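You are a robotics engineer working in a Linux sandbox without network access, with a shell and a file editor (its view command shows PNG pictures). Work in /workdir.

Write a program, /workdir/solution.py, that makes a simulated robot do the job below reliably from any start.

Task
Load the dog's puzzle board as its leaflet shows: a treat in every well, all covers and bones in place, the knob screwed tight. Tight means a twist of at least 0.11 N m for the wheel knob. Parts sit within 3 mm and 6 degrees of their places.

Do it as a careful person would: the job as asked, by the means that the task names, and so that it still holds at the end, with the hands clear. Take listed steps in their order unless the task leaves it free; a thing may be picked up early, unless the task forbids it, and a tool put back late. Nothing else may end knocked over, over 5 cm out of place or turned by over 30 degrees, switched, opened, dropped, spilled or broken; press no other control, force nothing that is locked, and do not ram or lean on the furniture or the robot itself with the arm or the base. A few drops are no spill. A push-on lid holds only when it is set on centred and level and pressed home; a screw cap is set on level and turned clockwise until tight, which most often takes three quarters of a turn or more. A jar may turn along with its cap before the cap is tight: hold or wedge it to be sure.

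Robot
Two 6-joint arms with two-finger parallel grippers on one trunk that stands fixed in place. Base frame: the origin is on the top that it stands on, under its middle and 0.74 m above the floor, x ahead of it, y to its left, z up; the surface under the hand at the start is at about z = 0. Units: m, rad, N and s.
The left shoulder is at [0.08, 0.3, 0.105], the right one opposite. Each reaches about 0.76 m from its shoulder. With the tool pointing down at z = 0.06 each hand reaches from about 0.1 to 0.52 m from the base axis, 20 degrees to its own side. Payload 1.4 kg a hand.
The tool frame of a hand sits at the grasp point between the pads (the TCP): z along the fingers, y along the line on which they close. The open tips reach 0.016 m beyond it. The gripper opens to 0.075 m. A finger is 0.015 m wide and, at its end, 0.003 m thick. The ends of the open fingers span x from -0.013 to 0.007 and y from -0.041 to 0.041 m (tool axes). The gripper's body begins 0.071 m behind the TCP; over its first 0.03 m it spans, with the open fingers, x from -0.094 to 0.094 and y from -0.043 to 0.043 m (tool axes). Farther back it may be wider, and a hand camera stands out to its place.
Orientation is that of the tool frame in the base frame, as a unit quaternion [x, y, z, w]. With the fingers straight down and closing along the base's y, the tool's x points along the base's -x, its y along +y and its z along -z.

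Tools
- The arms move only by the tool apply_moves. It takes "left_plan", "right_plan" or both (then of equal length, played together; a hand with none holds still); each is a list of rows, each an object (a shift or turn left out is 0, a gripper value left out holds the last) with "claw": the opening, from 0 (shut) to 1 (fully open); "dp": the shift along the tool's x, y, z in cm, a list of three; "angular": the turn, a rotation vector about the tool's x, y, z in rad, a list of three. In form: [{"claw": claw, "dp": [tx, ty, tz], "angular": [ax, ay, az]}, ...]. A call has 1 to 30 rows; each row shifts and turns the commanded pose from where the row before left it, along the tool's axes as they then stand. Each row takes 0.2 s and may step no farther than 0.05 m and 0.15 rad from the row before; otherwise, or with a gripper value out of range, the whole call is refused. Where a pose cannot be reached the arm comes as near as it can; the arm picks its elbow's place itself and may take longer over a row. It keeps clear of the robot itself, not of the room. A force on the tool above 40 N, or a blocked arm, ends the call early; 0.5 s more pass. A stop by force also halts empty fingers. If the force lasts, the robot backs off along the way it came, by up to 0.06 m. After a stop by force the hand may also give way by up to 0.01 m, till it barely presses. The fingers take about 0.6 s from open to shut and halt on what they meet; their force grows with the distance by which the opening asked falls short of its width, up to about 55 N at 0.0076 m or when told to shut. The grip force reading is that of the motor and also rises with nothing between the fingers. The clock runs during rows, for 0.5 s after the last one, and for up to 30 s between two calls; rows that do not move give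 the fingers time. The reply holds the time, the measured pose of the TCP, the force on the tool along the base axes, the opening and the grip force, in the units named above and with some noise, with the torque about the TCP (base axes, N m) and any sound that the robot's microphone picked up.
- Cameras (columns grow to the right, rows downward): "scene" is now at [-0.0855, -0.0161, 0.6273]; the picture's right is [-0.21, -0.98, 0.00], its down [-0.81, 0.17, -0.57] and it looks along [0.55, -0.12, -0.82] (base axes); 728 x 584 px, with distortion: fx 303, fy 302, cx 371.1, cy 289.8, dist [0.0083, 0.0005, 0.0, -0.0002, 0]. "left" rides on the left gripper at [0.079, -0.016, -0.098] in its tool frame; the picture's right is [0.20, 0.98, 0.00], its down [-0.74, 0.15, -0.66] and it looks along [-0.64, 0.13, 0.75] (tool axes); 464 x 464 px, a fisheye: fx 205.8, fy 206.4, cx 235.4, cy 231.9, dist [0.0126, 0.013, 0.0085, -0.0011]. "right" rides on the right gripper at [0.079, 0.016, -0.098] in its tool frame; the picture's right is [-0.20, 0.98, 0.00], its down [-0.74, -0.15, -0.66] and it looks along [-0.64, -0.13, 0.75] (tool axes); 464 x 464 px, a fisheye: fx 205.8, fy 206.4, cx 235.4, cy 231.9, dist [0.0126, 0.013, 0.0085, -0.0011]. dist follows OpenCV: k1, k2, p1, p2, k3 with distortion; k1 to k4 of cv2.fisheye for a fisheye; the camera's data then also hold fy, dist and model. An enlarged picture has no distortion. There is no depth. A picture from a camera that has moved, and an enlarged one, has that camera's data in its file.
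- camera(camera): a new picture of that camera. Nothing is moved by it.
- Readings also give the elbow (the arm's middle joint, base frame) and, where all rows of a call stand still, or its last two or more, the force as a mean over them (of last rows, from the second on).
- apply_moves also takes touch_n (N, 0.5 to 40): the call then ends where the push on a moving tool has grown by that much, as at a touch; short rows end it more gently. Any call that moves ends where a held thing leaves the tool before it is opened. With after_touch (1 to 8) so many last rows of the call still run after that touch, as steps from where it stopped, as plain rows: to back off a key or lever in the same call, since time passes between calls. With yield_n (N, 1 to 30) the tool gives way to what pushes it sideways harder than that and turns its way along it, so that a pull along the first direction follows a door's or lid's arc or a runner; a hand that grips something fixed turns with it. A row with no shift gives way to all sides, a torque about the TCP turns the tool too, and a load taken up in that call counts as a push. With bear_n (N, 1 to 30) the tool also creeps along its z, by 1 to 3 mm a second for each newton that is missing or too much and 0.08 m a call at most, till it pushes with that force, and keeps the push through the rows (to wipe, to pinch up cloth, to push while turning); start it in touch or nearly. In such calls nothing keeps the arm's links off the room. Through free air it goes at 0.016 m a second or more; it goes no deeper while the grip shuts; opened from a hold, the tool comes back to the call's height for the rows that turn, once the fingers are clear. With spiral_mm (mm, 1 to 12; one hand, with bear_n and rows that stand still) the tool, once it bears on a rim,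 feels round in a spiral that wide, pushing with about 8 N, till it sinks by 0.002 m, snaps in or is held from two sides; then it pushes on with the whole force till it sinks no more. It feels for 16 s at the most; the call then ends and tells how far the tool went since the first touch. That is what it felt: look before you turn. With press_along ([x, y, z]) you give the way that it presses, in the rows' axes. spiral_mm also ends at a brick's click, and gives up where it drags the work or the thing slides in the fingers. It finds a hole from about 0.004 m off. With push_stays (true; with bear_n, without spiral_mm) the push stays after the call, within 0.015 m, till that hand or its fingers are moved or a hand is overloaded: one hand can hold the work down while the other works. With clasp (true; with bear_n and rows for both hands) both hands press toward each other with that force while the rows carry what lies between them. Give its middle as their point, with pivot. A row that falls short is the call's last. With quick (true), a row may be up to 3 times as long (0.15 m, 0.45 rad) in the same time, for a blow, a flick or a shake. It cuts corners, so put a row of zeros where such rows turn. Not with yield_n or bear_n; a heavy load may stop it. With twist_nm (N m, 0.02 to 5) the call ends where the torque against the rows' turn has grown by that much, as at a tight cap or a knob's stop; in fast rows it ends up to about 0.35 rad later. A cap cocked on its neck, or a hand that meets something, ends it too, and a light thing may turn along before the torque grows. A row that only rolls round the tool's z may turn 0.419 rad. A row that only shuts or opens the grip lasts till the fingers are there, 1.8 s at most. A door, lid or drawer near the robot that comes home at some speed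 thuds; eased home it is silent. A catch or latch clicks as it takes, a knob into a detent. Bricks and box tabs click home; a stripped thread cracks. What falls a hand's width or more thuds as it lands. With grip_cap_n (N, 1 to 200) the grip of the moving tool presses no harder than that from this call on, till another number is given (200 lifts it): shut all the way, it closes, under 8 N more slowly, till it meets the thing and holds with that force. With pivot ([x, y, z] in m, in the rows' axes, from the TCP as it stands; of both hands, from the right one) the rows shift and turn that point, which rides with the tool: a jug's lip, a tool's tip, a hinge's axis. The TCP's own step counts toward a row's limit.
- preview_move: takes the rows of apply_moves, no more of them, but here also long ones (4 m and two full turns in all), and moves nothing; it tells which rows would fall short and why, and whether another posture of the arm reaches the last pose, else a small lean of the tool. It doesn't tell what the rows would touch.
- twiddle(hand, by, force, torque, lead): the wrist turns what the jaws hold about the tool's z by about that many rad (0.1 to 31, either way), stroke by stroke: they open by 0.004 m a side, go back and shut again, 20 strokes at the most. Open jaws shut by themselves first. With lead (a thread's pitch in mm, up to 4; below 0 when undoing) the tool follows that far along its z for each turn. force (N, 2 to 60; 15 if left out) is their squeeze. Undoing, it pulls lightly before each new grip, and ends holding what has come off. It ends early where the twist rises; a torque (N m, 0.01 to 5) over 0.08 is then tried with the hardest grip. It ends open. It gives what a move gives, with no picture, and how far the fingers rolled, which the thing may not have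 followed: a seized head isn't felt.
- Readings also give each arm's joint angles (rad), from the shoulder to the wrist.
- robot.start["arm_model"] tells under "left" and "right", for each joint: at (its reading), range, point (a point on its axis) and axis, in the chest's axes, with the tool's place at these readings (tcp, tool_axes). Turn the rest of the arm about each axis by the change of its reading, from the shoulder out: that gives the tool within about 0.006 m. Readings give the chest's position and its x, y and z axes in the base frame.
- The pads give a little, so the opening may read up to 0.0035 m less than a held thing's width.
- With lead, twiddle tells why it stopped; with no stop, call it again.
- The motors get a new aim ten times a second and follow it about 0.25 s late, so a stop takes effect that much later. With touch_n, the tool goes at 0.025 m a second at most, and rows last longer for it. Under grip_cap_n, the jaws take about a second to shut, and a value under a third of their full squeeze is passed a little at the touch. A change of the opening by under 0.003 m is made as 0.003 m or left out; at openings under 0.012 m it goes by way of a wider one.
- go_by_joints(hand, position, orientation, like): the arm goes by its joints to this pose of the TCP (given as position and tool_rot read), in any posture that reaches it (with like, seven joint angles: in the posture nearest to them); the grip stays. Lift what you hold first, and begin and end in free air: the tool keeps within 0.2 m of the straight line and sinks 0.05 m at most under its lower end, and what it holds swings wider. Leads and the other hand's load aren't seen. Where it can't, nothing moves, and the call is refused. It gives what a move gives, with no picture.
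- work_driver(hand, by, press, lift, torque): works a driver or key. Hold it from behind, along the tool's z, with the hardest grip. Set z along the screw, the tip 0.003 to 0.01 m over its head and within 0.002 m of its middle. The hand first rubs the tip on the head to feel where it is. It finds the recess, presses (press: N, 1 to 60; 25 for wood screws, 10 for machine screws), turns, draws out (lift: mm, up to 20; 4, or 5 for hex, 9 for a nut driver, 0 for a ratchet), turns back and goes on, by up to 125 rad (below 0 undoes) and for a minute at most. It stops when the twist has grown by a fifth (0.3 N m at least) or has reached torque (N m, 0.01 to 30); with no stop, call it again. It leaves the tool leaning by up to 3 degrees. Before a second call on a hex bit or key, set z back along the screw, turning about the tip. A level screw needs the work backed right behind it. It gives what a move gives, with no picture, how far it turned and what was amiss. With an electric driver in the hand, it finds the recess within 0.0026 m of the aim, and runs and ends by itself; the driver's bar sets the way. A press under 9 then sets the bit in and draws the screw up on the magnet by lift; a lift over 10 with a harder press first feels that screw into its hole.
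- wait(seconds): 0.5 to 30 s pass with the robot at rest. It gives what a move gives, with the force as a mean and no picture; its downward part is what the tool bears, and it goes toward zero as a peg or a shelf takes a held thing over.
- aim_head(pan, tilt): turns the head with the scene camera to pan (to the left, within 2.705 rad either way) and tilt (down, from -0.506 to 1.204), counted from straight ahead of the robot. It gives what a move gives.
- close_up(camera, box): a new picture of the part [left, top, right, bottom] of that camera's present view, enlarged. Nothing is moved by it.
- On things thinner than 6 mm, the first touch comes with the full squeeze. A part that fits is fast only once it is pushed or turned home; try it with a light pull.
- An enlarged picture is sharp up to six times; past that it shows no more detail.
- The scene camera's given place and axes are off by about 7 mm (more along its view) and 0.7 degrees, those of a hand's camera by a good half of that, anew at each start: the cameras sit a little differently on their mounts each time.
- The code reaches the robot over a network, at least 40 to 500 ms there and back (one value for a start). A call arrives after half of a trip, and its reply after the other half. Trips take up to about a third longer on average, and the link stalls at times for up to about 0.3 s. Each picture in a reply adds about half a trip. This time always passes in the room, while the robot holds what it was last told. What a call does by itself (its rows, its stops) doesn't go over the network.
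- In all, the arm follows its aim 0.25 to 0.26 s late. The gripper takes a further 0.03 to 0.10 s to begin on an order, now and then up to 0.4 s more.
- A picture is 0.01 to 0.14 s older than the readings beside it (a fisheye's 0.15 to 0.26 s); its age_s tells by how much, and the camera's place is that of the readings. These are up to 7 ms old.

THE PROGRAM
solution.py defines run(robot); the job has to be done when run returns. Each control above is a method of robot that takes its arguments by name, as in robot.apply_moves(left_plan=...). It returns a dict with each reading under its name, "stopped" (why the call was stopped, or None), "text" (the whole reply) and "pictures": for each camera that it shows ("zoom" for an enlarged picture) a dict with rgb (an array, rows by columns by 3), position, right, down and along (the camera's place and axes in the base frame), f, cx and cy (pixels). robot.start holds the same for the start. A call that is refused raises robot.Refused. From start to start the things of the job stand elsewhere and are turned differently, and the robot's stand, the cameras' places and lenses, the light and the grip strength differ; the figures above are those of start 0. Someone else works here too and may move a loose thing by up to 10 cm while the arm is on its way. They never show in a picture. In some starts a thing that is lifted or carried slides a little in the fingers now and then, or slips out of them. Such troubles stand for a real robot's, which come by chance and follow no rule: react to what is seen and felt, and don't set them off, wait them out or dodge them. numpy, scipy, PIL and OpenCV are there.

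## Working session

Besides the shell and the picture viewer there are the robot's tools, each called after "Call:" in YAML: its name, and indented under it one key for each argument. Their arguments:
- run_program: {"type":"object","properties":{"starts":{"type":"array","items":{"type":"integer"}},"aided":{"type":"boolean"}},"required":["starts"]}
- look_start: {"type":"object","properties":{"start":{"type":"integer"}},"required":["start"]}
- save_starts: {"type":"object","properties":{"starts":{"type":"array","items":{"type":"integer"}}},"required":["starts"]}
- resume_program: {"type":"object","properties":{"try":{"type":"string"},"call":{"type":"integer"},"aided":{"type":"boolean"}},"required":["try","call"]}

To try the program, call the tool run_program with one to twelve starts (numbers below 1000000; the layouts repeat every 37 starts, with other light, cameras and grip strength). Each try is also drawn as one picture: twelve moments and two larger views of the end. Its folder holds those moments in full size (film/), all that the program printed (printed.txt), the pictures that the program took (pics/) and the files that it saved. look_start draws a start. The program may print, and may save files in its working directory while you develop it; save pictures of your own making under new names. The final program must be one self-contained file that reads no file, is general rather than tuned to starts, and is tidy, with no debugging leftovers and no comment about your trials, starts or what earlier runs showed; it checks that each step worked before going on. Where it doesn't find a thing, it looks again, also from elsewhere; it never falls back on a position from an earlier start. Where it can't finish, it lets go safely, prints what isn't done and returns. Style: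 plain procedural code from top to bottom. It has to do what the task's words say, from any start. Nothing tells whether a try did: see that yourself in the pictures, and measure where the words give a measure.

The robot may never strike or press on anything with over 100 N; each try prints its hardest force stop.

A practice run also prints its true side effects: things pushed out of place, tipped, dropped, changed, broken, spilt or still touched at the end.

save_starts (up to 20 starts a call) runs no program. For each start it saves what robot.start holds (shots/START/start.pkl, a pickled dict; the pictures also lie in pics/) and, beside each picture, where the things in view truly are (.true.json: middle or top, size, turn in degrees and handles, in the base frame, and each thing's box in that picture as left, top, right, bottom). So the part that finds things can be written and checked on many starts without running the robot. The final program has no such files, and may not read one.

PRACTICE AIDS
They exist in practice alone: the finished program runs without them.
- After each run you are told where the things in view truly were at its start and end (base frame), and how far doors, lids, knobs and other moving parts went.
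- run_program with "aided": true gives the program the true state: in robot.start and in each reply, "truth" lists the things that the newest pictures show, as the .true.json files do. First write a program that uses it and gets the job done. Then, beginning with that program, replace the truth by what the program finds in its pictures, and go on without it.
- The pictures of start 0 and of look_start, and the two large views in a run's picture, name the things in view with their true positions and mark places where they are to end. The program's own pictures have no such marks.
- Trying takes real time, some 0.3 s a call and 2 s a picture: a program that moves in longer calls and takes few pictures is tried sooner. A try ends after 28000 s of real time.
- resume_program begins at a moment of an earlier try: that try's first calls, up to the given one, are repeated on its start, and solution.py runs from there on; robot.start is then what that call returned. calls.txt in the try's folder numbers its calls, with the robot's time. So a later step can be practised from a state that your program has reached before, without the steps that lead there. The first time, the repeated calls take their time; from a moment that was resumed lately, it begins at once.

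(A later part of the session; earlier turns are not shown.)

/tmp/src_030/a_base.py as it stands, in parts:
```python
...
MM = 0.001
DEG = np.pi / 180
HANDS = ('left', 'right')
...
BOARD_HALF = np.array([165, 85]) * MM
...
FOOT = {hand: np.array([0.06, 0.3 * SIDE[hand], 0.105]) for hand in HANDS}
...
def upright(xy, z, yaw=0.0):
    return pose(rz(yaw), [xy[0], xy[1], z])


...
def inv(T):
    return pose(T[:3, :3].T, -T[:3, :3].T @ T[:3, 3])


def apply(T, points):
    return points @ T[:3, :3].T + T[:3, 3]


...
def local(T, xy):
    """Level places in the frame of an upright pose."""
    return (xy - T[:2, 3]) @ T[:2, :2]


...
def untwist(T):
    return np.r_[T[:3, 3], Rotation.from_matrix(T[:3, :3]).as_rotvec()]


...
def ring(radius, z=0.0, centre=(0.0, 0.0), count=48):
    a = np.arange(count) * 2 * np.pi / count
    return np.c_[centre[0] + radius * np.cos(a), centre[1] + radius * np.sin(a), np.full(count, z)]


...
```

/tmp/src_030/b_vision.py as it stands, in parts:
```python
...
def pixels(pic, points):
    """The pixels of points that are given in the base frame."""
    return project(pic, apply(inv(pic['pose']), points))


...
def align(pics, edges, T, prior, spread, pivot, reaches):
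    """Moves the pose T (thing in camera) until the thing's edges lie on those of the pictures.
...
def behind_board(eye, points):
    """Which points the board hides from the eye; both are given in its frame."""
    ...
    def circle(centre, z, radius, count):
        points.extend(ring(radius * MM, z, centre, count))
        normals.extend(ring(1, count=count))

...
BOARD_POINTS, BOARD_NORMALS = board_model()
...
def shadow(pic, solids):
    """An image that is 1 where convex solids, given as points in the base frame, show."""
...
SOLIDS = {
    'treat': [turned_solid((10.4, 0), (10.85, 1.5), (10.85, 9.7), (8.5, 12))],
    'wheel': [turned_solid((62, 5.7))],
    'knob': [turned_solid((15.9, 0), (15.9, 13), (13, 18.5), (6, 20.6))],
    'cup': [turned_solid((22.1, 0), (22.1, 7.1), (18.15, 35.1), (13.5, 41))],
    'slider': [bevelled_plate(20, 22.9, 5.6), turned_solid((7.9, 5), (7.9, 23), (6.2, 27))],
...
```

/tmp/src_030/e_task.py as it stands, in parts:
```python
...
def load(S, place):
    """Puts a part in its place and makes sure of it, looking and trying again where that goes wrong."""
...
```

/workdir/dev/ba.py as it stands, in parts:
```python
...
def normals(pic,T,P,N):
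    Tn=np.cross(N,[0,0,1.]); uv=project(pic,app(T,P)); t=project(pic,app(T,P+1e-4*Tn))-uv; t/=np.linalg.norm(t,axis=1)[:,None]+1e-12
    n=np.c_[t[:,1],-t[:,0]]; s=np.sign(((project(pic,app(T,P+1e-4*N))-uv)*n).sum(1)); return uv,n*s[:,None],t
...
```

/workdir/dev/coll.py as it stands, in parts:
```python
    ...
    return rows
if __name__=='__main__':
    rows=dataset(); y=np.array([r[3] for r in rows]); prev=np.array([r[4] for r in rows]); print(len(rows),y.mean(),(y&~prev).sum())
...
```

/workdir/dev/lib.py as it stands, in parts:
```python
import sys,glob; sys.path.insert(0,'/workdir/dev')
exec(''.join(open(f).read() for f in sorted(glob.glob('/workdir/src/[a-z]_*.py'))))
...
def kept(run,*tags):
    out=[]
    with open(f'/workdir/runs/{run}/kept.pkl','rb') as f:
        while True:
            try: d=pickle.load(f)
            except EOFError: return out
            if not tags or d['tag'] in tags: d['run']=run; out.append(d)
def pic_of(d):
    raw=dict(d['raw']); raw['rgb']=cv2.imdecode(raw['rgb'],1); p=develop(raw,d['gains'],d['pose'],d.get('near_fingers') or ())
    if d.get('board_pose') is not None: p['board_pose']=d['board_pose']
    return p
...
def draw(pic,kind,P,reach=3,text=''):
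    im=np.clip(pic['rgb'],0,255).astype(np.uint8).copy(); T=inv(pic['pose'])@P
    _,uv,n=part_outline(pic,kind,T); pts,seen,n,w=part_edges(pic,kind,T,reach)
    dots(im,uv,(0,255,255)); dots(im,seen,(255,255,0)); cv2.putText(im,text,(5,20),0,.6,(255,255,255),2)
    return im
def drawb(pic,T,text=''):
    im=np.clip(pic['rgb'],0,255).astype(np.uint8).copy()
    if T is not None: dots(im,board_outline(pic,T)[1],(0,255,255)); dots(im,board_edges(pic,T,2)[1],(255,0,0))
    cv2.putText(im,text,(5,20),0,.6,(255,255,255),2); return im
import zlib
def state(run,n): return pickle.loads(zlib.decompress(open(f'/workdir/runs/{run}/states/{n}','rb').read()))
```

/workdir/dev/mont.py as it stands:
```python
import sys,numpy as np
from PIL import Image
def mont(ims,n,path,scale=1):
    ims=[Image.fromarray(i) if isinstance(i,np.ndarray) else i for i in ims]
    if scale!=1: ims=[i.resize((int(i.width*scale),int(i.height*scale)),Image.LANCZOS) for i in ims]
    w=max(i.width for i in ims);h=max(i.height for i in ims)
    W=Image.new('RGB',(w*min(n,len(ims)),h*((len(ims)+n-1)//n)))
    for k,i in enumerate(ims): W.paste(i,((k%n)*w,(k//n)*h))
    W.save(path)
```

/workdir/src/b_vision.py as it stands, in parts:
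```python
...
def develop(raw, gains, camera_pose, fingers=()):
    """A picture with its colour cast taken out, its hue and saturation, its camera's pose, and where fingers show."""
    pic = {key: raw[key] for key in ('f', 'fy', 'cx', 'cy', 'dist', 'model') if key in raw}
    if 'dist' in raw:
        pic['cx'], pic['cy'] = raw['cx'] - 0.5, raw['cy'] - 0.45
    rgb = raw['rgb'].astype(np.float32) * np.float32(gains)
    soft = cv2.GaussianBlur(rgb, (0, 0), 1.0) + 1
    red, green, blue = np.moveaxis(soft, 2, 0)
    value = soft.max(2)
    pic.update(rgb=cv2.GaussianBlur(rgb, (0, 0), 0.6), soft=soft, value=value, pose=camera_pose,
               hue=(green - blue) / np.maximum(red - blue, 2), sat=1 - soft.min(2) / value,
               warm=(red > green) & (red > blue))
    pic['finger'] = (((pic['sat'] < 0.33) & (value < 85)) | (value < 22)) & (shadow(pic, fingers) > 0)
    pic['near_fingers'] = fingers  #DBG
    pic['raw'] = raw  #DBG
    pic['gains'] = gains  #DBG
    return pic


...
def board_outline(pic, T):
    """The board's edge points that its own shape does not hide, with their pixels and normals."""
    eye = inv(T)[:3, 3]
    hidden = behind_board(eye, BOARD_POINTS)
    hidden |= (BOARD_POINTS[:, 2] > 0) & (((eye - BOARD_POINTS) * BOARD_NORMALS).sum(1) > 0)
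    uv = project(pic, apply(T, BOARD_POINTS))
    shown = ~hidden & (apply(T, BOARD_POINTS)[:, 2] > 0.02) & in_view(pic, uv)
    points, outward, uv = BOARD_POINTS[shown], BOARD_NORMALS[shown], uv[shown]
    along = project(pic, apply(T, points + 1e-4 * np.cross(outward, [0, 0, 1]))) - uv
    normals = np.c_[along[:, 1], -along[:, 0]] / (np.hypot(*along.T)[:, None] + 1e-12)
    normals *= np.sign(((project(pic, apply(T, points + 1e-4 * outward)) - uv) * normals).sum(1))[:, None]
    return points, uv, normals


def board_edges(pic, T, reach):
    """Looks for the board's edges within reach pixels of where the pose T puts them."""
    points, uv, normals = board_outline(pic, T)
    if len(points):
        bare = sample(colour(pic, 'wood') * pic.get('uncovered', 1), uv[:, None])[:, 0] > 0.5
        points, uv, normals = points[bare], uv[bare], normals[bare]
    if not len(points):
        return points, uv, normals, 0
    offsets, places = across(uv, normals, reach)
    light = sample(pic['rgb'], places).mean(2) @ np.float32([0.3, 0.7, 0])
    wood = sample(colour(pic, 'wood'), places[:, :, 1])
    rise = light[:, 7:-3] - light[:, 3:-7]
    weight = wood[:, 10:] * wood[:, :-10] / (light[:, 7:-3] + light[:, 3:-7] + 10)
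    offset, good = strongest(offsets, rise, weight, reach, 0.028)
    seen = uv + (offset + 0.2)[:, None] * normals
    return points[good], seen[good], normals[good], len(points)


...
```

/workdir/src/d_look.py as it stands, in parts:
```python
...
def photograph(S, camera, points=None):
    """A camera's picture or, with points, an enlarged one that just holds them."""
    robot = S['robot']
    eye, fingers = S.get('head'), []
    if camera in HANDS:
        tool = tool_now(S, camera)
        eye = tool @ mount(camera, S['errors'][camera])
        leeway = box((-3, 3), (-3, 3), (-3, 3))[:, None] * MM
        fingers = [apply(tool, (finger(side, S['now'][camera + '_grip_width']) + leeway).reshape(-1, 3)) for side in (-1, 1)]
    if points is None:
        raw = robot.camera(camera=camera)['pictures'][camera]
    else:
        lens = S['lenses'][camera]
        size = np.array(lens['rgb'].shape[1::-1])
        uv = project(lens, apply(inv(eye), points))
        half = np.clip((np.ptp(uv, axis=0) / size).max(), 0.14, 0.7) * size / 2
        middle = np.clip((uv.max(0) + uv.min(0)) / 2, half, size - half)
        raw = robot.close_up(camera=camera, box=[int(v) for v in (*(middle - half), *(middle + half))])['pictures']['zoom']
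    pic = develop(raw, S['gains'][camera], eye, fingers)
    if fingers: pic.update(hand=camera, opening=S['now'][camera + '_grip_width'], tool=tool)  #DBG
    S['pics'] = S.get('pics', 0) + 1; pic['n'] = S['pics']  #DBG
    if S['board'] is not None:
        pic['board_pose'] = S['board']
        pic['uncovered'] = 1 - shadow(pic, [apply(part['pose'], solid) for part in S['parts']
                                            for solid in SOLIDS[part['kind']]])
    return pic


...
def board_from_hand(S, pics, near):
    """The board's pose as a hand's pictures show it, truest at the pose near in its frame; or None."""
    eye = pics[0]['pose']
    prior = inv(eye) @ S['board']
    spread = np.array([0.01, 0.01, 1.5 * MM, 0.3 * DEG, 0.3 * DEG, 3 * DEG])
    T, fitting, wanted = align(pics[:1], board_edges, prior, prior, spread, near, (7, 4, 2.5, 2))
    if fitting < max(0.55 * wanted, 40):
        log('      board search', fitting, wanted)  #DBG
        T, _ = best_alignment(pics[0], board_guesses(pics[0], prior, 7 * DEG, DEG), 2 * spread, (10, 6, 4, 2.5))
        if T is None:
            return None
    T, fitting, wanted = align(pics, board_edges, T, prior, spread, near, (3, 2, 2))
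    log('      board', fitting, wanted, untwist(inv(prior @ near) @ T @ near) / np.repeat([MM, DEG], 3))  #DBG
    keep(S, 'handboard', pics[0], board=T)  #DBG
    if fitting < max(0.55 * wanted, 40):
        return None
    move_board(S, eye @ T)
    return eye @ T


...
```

View /workdir/pics/show.png

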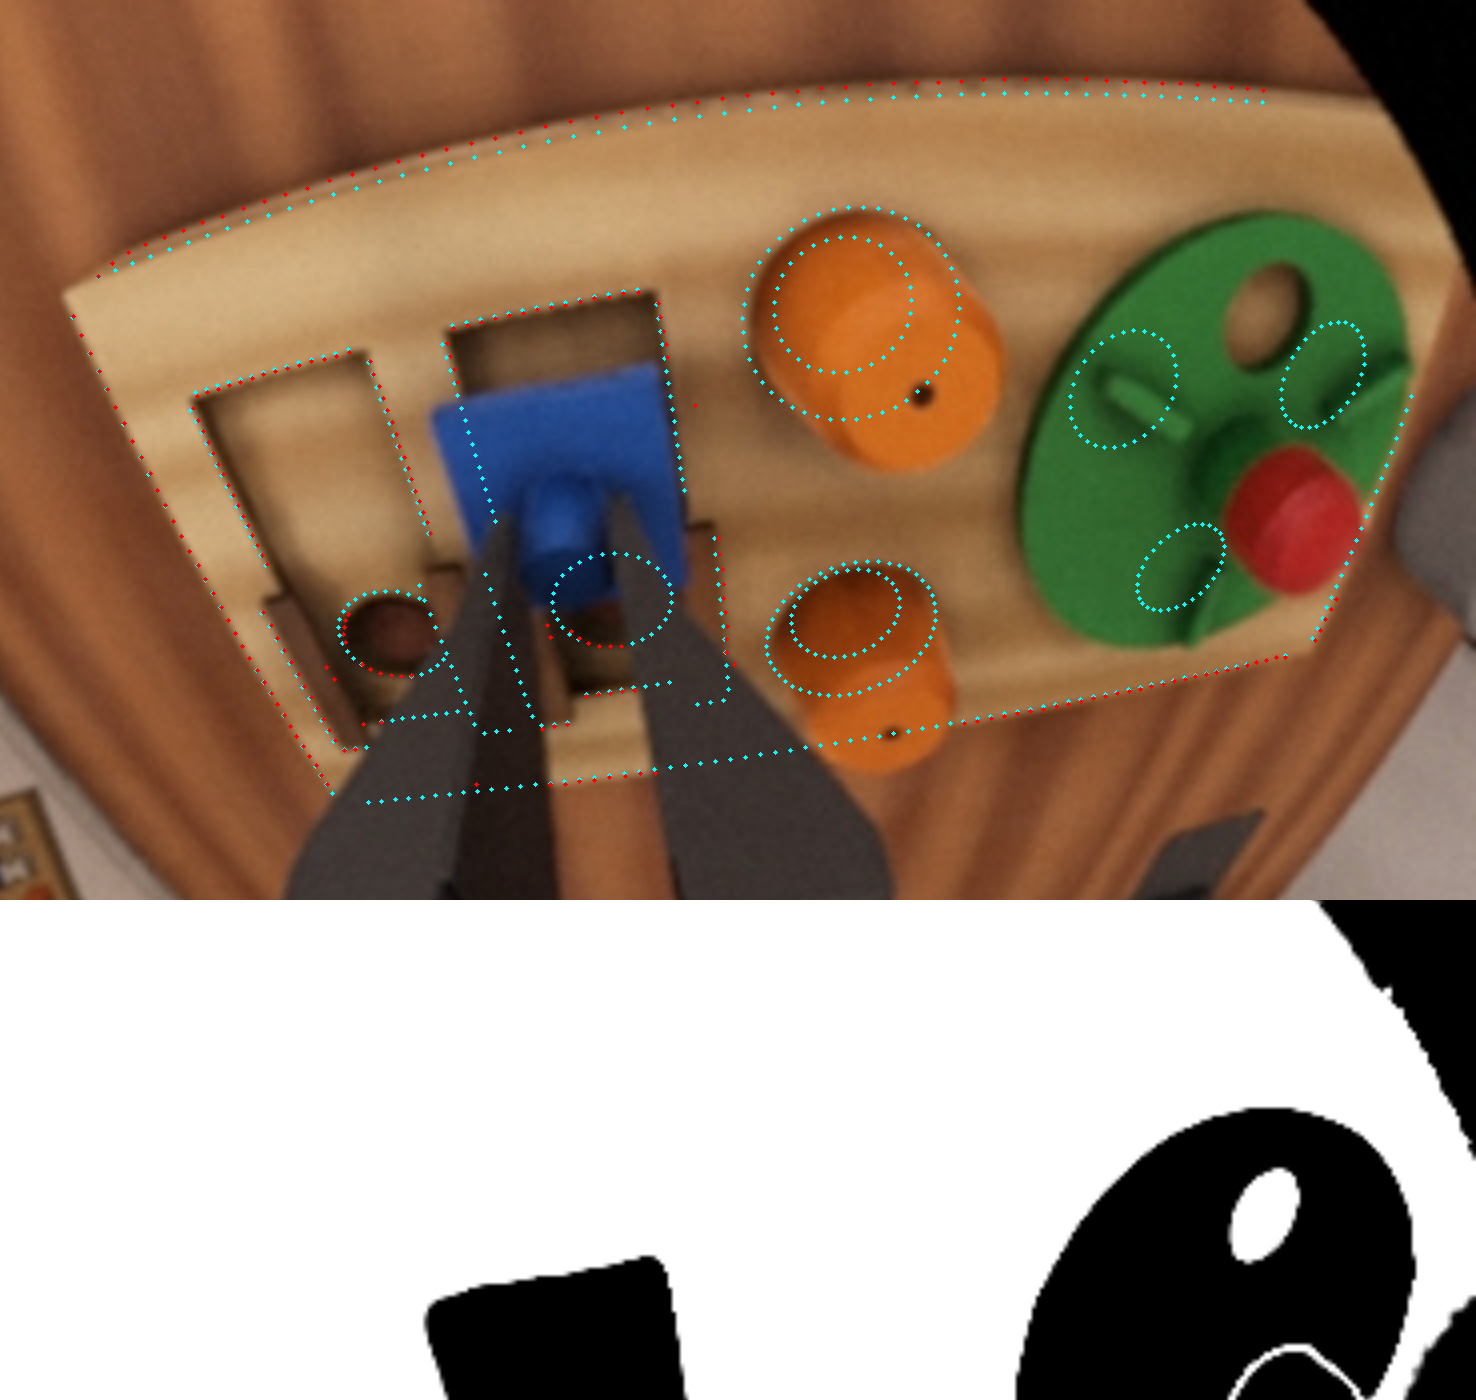

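```bash
cd /workdir && cat > dev/board_eval.py <<'E'
import sys; sys.path.insert(0,'/workdir/dev')
from lib import *
import lib
def cases(run, step=1):
    K=kept(run,'handboard','held','check'); Z={d['n']:d for d in K if d['tag']!='handboard'}
    sts=sorted((state(run,n) for n in os.listdir(f'/workdir/runs/{run}/states')),key=lambda s:s['pics'])
    for d in [d for d in K if d['tag']=='handboard'][::step]:
        S=[s for s in sts if s['pics']<d['n']][-1]
        z=Z.get(d['n']+1) or Z.get(d['n']-1) 
        if z is None or z.get('hand')!=d['hand'] or abs(z['time']-d['time'])>3: continue
        yield d,z,S
def prepared(d,z,S):
    solids=[apply(q['pose'],s) for q in S['parts'] if q['place'] for s in SOLIDS[q['kind']]]
    if z['tag']=='held': solids+=[apply(z['T'],s) for s in SOLIDS[z['kind']]]
    pics=[]
    for x in (d,z):
        p=pic_of(x); p['uncovered']=1-shadow(p,solids)
        if 'hand_shadow' in p: p['uncovered']*=1-p['hand_shadow']
        pics.append(p)
    return pics
if __name__=='__main__':
    out=[]
    for run in sys.argv[2:]:
        rows=[]
        for d,z,S in cases(run,2):
            pics=prepared(d,z,S); B=S['board']; prior=inv(d['pose'])@B
            near_=upright(local(B,z['T'][:2,3]),0)
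            spread = np.array([0.01, 0.01, 1.5 * MM, 0.3 * DEG, 0.3 * DEG, 3 * DEG])
            T,f,w=align(pics[:1],board_edges,prior,prior,spread,near_,(7,4,2.5,2))
            T,f2,w2=align(pics,board_edges,T,prior,spread,near_,(3,2,2))
            rows.append(np.r_[d['n'],f/max(w,1),f2/max(w2,1),f2,untwist(inv(prior@near_)@T@near_)/np.repeat([MM,DEG],3)])
            if len(rows)>45: break
        r=np.array(rows); out.append(r)
        print(run,len(r),'share min/10%/median',r[:,2].min().round(2),np.percentile(r[:,2],10).round(2),np.median(r[:,2]).round(2),'least n',r[:,3].min(),'rms',np.sqrt((r[:,4:]**2).mean(0)),flush=True)
    pickle.dump(out,open(sys.argv[1],'wb'))
E
cd dev; (python board_eval.py /tmp/be_old1.pkl 030_start{39,40,41,43,44,45} > /tmp/o1.txt & python board_eval.py /tmp/be_old2.pkl 030_start{48,49,51,53,55,56} > /tmp/o2.txt; wait); cat /tmp/o1.txt /tmp/o2.txt
```

```text
030_start39 34 share min/10%/median 0.62 0.73 0.87 least n 131.0 rms [0.49 0.85 0.29 0.1  0.14 0.15]
030_start40 46 share min/10%/median 0.55 0.69 0.82 least n 148.0 rms [0.79 1.17 0.81 0.24 0.15 0.17]
030_start41 36 share min/10%/median 0.68 0.8 0.89 least n 161.0 rms [0.76 0.43 0.48 0.22 0.16 0.15]
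030_start48 34 share min/10%/median 0.69 0.75 0.9 least n 167.0 rms [0.81 0.95 0.3  0.12 0.09 0.15]
030_start49 32 share min/10%/median 0.61 0.73 0.91 least n 136.0 rms [0.75 0.38 0.32 0.11 0.07 0.1 ]
030_start51 32 share min/10%/median 0.68 0.75 0.85 least n 123.0 rms [0.56 0.47 0.41 0.13 0.11 0.12]
030_start53 35 share min/10%/median 0.63 0.67 0.8 least n 156.0 rms [0.43 0.8  0.38 0.11 0.13 0.13]
030_start55 27 share min/10%/median 0.59 0.62 0.86 least n 250.0 rms [0.9  0.96 0.27 0.13 0.12 0.11]
030_start56 34 share min/10%/median 0.71 0.82 0.88 least n 187.0 rms [0.97 1.1  0.65 0.09 0.11 0.14]Traceback (most recent call last):
  File "/workdir/dev/board_eval.py", line 34, in <module>
    print(run,len(r),'share min/10%/median',r[:,2].min().round(2),np.percentile(r[:,2],10).round(2),np.median(r[:,2]).round(2),'least n',r[:,3].min(),'rms',np.sqrt((r[:,4:]**2).mean(0)),flush=True)
                                            ~^^^^^
IndexError: too many indices for array: array is 1-dimensional, but 2 were indexed
```

```bash
cd /workdir && python - <<'E'
import sys; sys.path.insert(0,'dev'); from ed import *
sub(B,"""    pic['finger'] = (((pic['sat'] < 0.33) & (value < 85)) | (value < 22)) & (shadow(pic, fingers) > 0)
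""","""    pic['hand_shadow'] = shadow(pic, fingers)
    pic['finger'] = (((pic['sat'] < 0.33) & (value < 85)) | (value < 22)) & (pic['hand_shadow'] > 0)
""")
sub(B,'''    """The board's edge points that its own shape does not hide, with their pixels and normals."""
    eye = inv(T)[:3, 3]
    hidden = behind_board(eye, BOARD_POINTS)
    hidden |= (BOARD_POINTS[:, 2] > 0) & (((eye - BOARD_POINTS) * BOARD_NORMALS).sum(1) > 0)
''','''    """The board's edge points that its own shape does not hide, with their pixels and normals.

    An outer edge is left out where the side below it shows as a thin strip, whose foot could be taken for it."""
    eye = inv(T)[:3, 3]
    slant = ((eye - BOARD_POINTS) * BOARD_NORMALS).sum(1) / eye[2]
    hidden = behind_board(eye, BOARD_POINTS) | (BOARD_POINTS[:, 2] > 0) & (slant > 0)
    hidden |= (abs(BOARD_POINTS[:, :2]) > BOARD_HALF - MM).any(1) & (slant < 0) & (slant > -0.35)
''')
sub('dev/board_eval.py',"""        if z is None or z.get('hand')!=d['hand'] or abs(z['time']-d['time'])>3: continue
""","""        if '43' in run: z=dict(d,T=S['board']@S['places'][0]['rest'])
        if z is None or z.get('hand')!=d['hand'] or abs(z['time']-d['time'])>3: continue
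""")
E
cd dev; (python board_eval.py /tmp/be_new1.pkl 030_start{39,40,41,43,44,45} > /tmp/o1.txt & python board_eval.py /tmp/be_new2.pkl 030_start{48,49,51,53,55,56} > /tmp/o2.txt; wait); cat /tmp/o1.txt /tmp/o2.txt
```

```text
030_start39 34 share min/10%/median 0.74 0.84 0.93 least n 122.0 rms [0.47 0.84 0.3  0.1  0.14 0.15]
030_start40 46 share min/10%/median 0.74 0.88 0.94 least n 123.0 rms [0.73 0.58 0.55 0.12 0.11 0.16]
030_start41 36 share min/10%/median 0.79 0.91 0.95 least n 108.0 rms [0.73 0.42 0.41 0.21 0.15 0.14]
030_start43 24 share min/10%/median 0.85 0.86 0.87 least n 282.0 rms [0.92 0.28 0.29 0.21 0.12 0.1 ]
030_start44 40 share min/10%/median 0.76 0.89 0.96 least n 122.0 rms [0.74 0.67 0.37 0.19 0.1  0.13]
030_start45 32 share min/10%/median 0.69 0.84 0.92 least n 70.0 rms [0.42 0.99 0.46 0.13 0.12 0.16]
030_start48 34 share min/10%/median 0.86 0.9 0.94 least n 149.0 rms [0.81 0.93 0.32 0.13 0.1  0.15]
030_start49 32 share min/10%/median 0.74 0.89 0.94 least n 71.0 rms [0.75 0.39 0.31 0.09 0.08 0.11]
030_start51 32 share min/10%/median 0.74 0.87 0.93 least n 106.0 rms [0.56 0.45 0.39 0.13 0.11 0.13]
030_start53 35 share min/10%/median 0.7 0.85 0.93 least n 91.0 rms [0.43 0.8  0.39 0.11 0.14 0.13]
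030_start55 27 share min/10%/median 0.65 0.78 0.89 least n 144.0 rms [0.91 0.95 0.28 0.15 0.12 0.12]
030_start56 34 share min/10%/median 0.73 0.87 0.92 least n 172.0 rms [0.98 1.1  0.64 0.1  0.11 0.14]
```

```bash
cd /workdir/dev; python - <<'E'
import sys; sys.path.insert(0,'.')
from board_eval import *
new=pickle.load(open('/tmp/be_new1.pkl','rb'))+pickle.load(open('/tmp/be_new2.pkl','rb'))
runs=[f'030_start{s}' for s in (39,40,41,43,44,45,48,49,51,53,55,56)]
pick=[]
for run,r in zip(runs,new):
    for row in r:
        if row[2]<0.75 or row[3]<100: print(run,row); pick.append((run,int(row[0])))
ims=[]
for run in dict(pick):
    ns=[n for r,n in pick if r==run][:1]
    for d,z,S in cases(run,2):
        if d['n'] in ns:
            for p in prepared(d,z,S):
                im=drawb(p,d['board'],f"{run[4:]} {d['n']}"); im[p['uncovered']<0.5]=im[p['uncovered']<0.5]//2+np.uint8([0,0,50]); ims.append(im)
ims=ims[:12]
while len(ims)%4: ims.append(ims[0]*0)
cv2.imwrite('/workdir/pics/show.png',np.vstack([np.hstack(ims[i:i+4]) for i in range(0,len(ims),4)])[...,::-1])
E
```

```text
030_start39 [288.     0.72   0.74 140.     0.06   0.69  -0.02  -0.04  -0.01  -0.05]
030_start40 [334.     0.85   0.74 138.    -0.68   0.66   0.55   0.14   0.1    0.23]
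030_start45 [331.     0.8    0.74 394.    -0.22   1.06   0.43  -0.02  -0.04   0.11]
030_start45 [346.     0.75   0.69 352.    -0.2   -1.23   0.3   -0.02  -0.08  -0.13]
030_start45 [385.     0.99   0.94  87.     0.66   0.38   0.59  -0.12   0.06  -0.25]
030_start45 [389.     0.96   0.97  70.     0.52   0.25   0.25   0.04  -0.1   -0.34]
030_start49 [234.     0.84   0.74 308.    -0.94   0.06   0.13   0.09   0.12  -0.01]
030_start49 [296.     1.     0.99  89.    -0.28  -0.78   0.35  -0.2    0.05   0.29]
030_start49 [300.     1.     0.99  71.     0.48  -0.49   0.28  -0.08  -0.    -0.01]
030_start51 [228.     0.83   0.74 324.     0.59  -0.34  -0.01   0.19   0.1   -0.  ]
030_start53 [213.     0.79   0.7  272.    -0.17  -0.34   0.71  -0.06   0.16   0.11]
030_start53 [268.     0.96   0.96  93.    -0.54  -0.58   0.12  -0.01   0.07   0.07]
030_start53 [272.     0.97   0.98  91.     0.1   -0.33   0.19   0.03   0.14   0.1 ]
030_start55 [205.     0.75   0.65 277.    -0.91  -0.99  -0.7    0.31   0.24  -0.05]
030_start56 [213.     0.8    0.73 366.    -0.57   1.33   0.52   0.13   0.05   0.1 ]
```

View /workdir/pics/show.png

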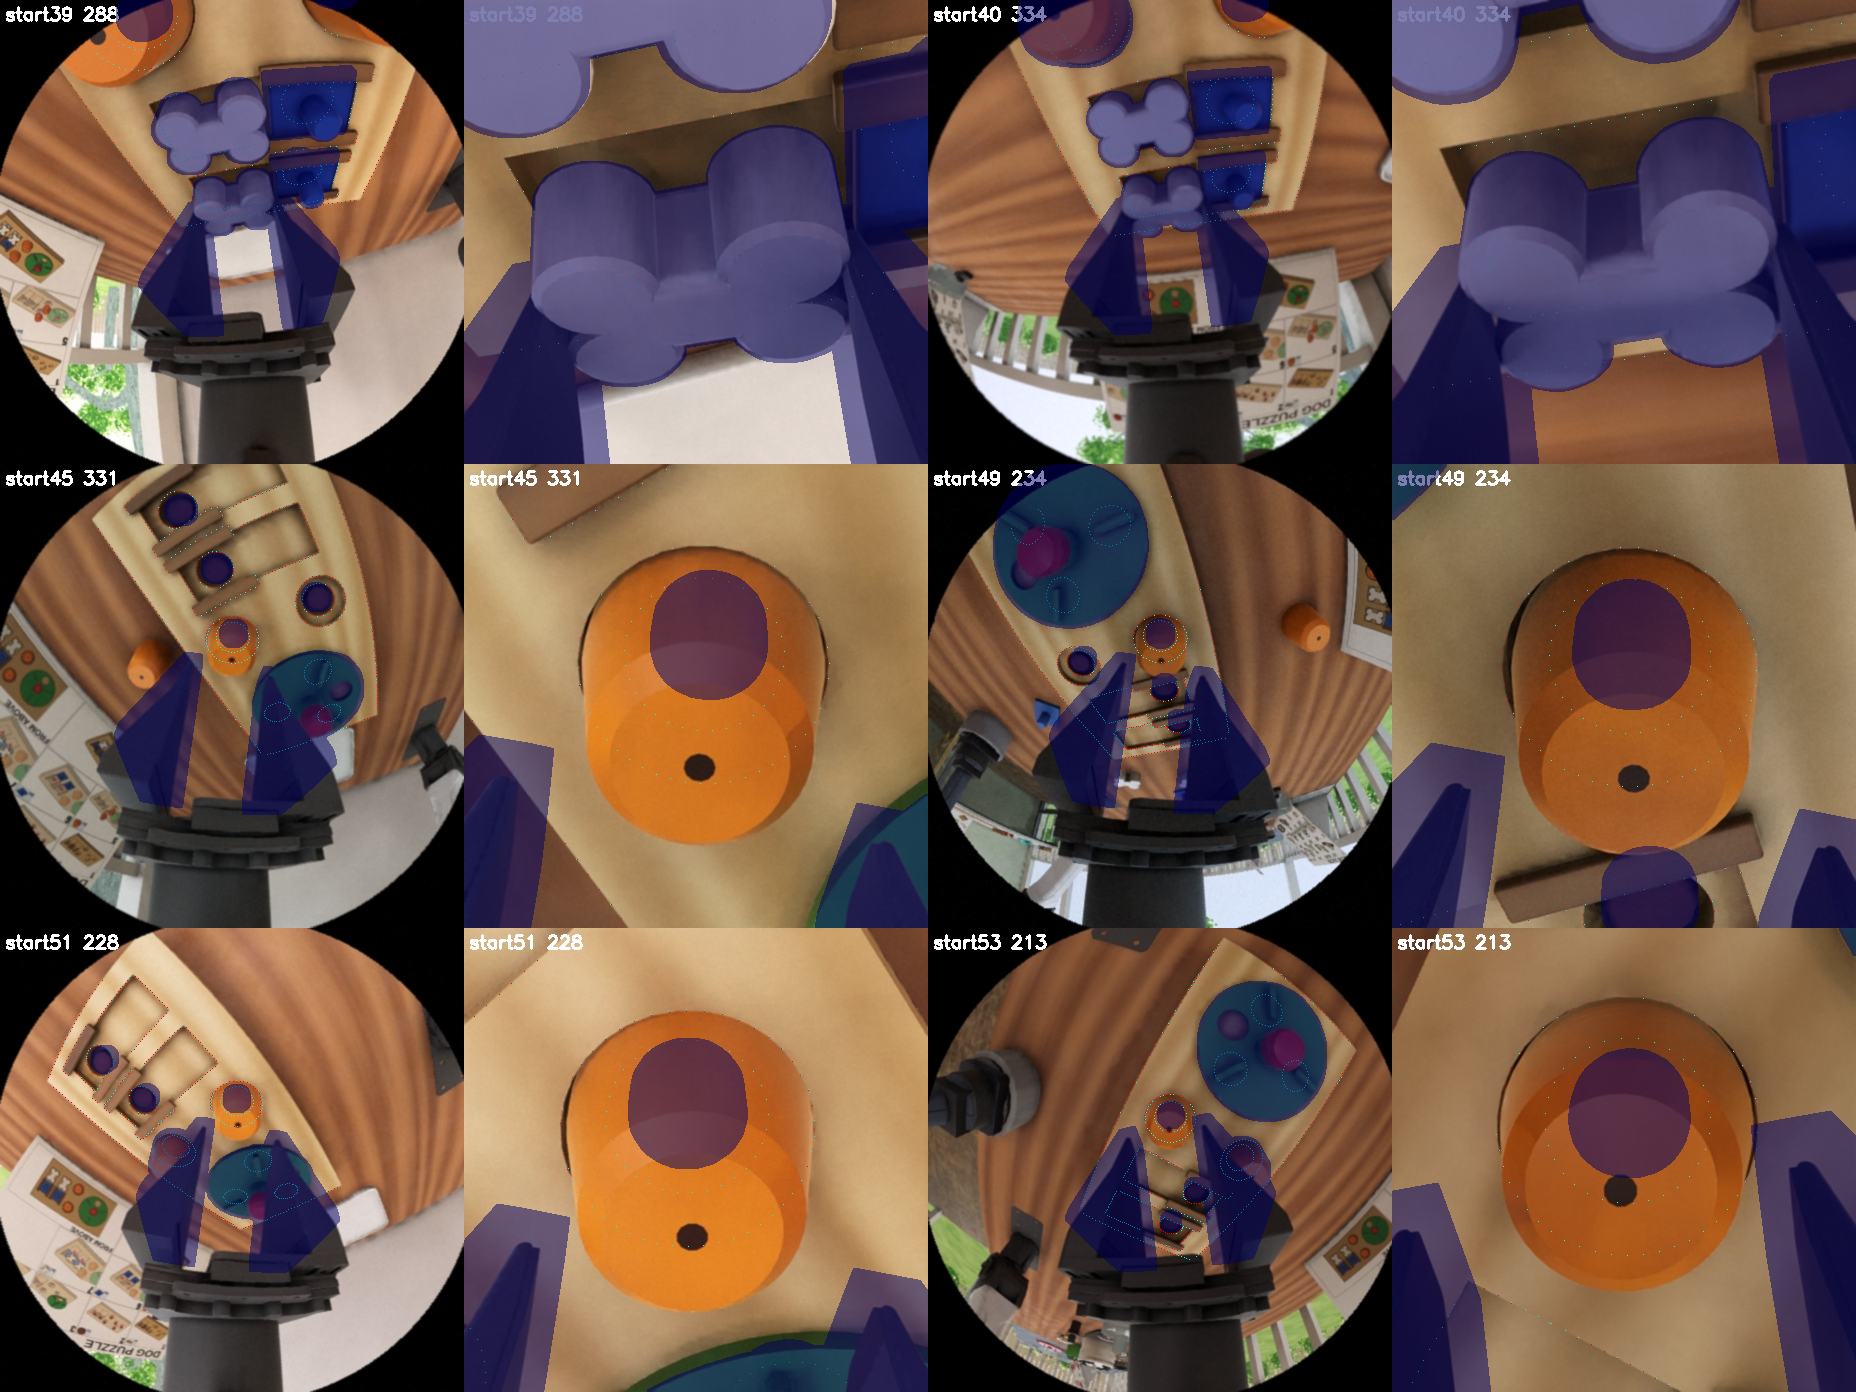

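```bash
cd /workdir && python - <<'E'
import sys; sys.path.insert(0,'dev'); from ed import *
sub(B,"""    pic['hand_shadow'] = shadow(pic, fingers)
    pic['finger'] = (((pic['sat'] < 0.33) & (value < 85)) | (value < 22)) & (pic['hand_shadow'] > 0)
""","""    pic['finger'] = (((pic['sat'] < 0.33) & (value < 85)) | (value < 22)) & (shadow(pic, fingers) > 0)
""")
sub(D,"""        pic['uncovered'] = 1 - shadow(pic, [apply(part['pose'], solid) for part in S['parts']
                                            for solid in SOLIDS[part['kind']]])""",
"""        pic['uncovered'] = 1 - shadow(pic, fingers + [apply(part['pose'], solid) for part in S['parts']
                                                      for solid in SOLIDS[part['kind']]])""")
sub('dev/board_eval.py',"if 'hand_shadow' in p: p['uncovered']*=1-p['hand_shadow']","p['uncovered']*=1-shadow(p,p['near_fingers'])")
E
cd dev; python - <<'E'
import sys; sys.path.insert(0,'.')
from lib import *
K=kept('030_start55','spot','map')
d=[d for d in K if d['tag']=='spot' and d['kind']=='slider' and d['xy'][1]<-0.3][1]
p=pic_of(d); a=draw(p,'slider',d['T'],3,'%.2f'%d['fit'])
m=[d for d in K if d['tag']=='map'][1]; p=pic_of(m); b=np.clip(p['rgb']*1.5,0,255).astype(np.uint8)
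s=3
b=cv2.resize(b,None,fx=s,fy=s,interpolation=cv2.INTER_CUBIC)
for h in HANDS:
    for z in (0,0.05,0.1,0.14):
        for u in pixels(p,ring(0.05,z,FOOT[h][:2])): cv2.circle(b,tuple(int(x*s) for x in u),1,(0,255,255),-1)
b=b[750:1334+0,300:1900]
cv2.imwrite('/workdir/pics/show.png',np.hstack([a,b])[...,::-1])
E
```

```text
Traceback (most recent call last):
  File "<stdin>", line 13, in <module>
ValueError: all the input array dimensions except for the concatenation axis must match exactly, but along dimension 0, the array at index 0 has size 581 and the array at index 1 has size 584
```

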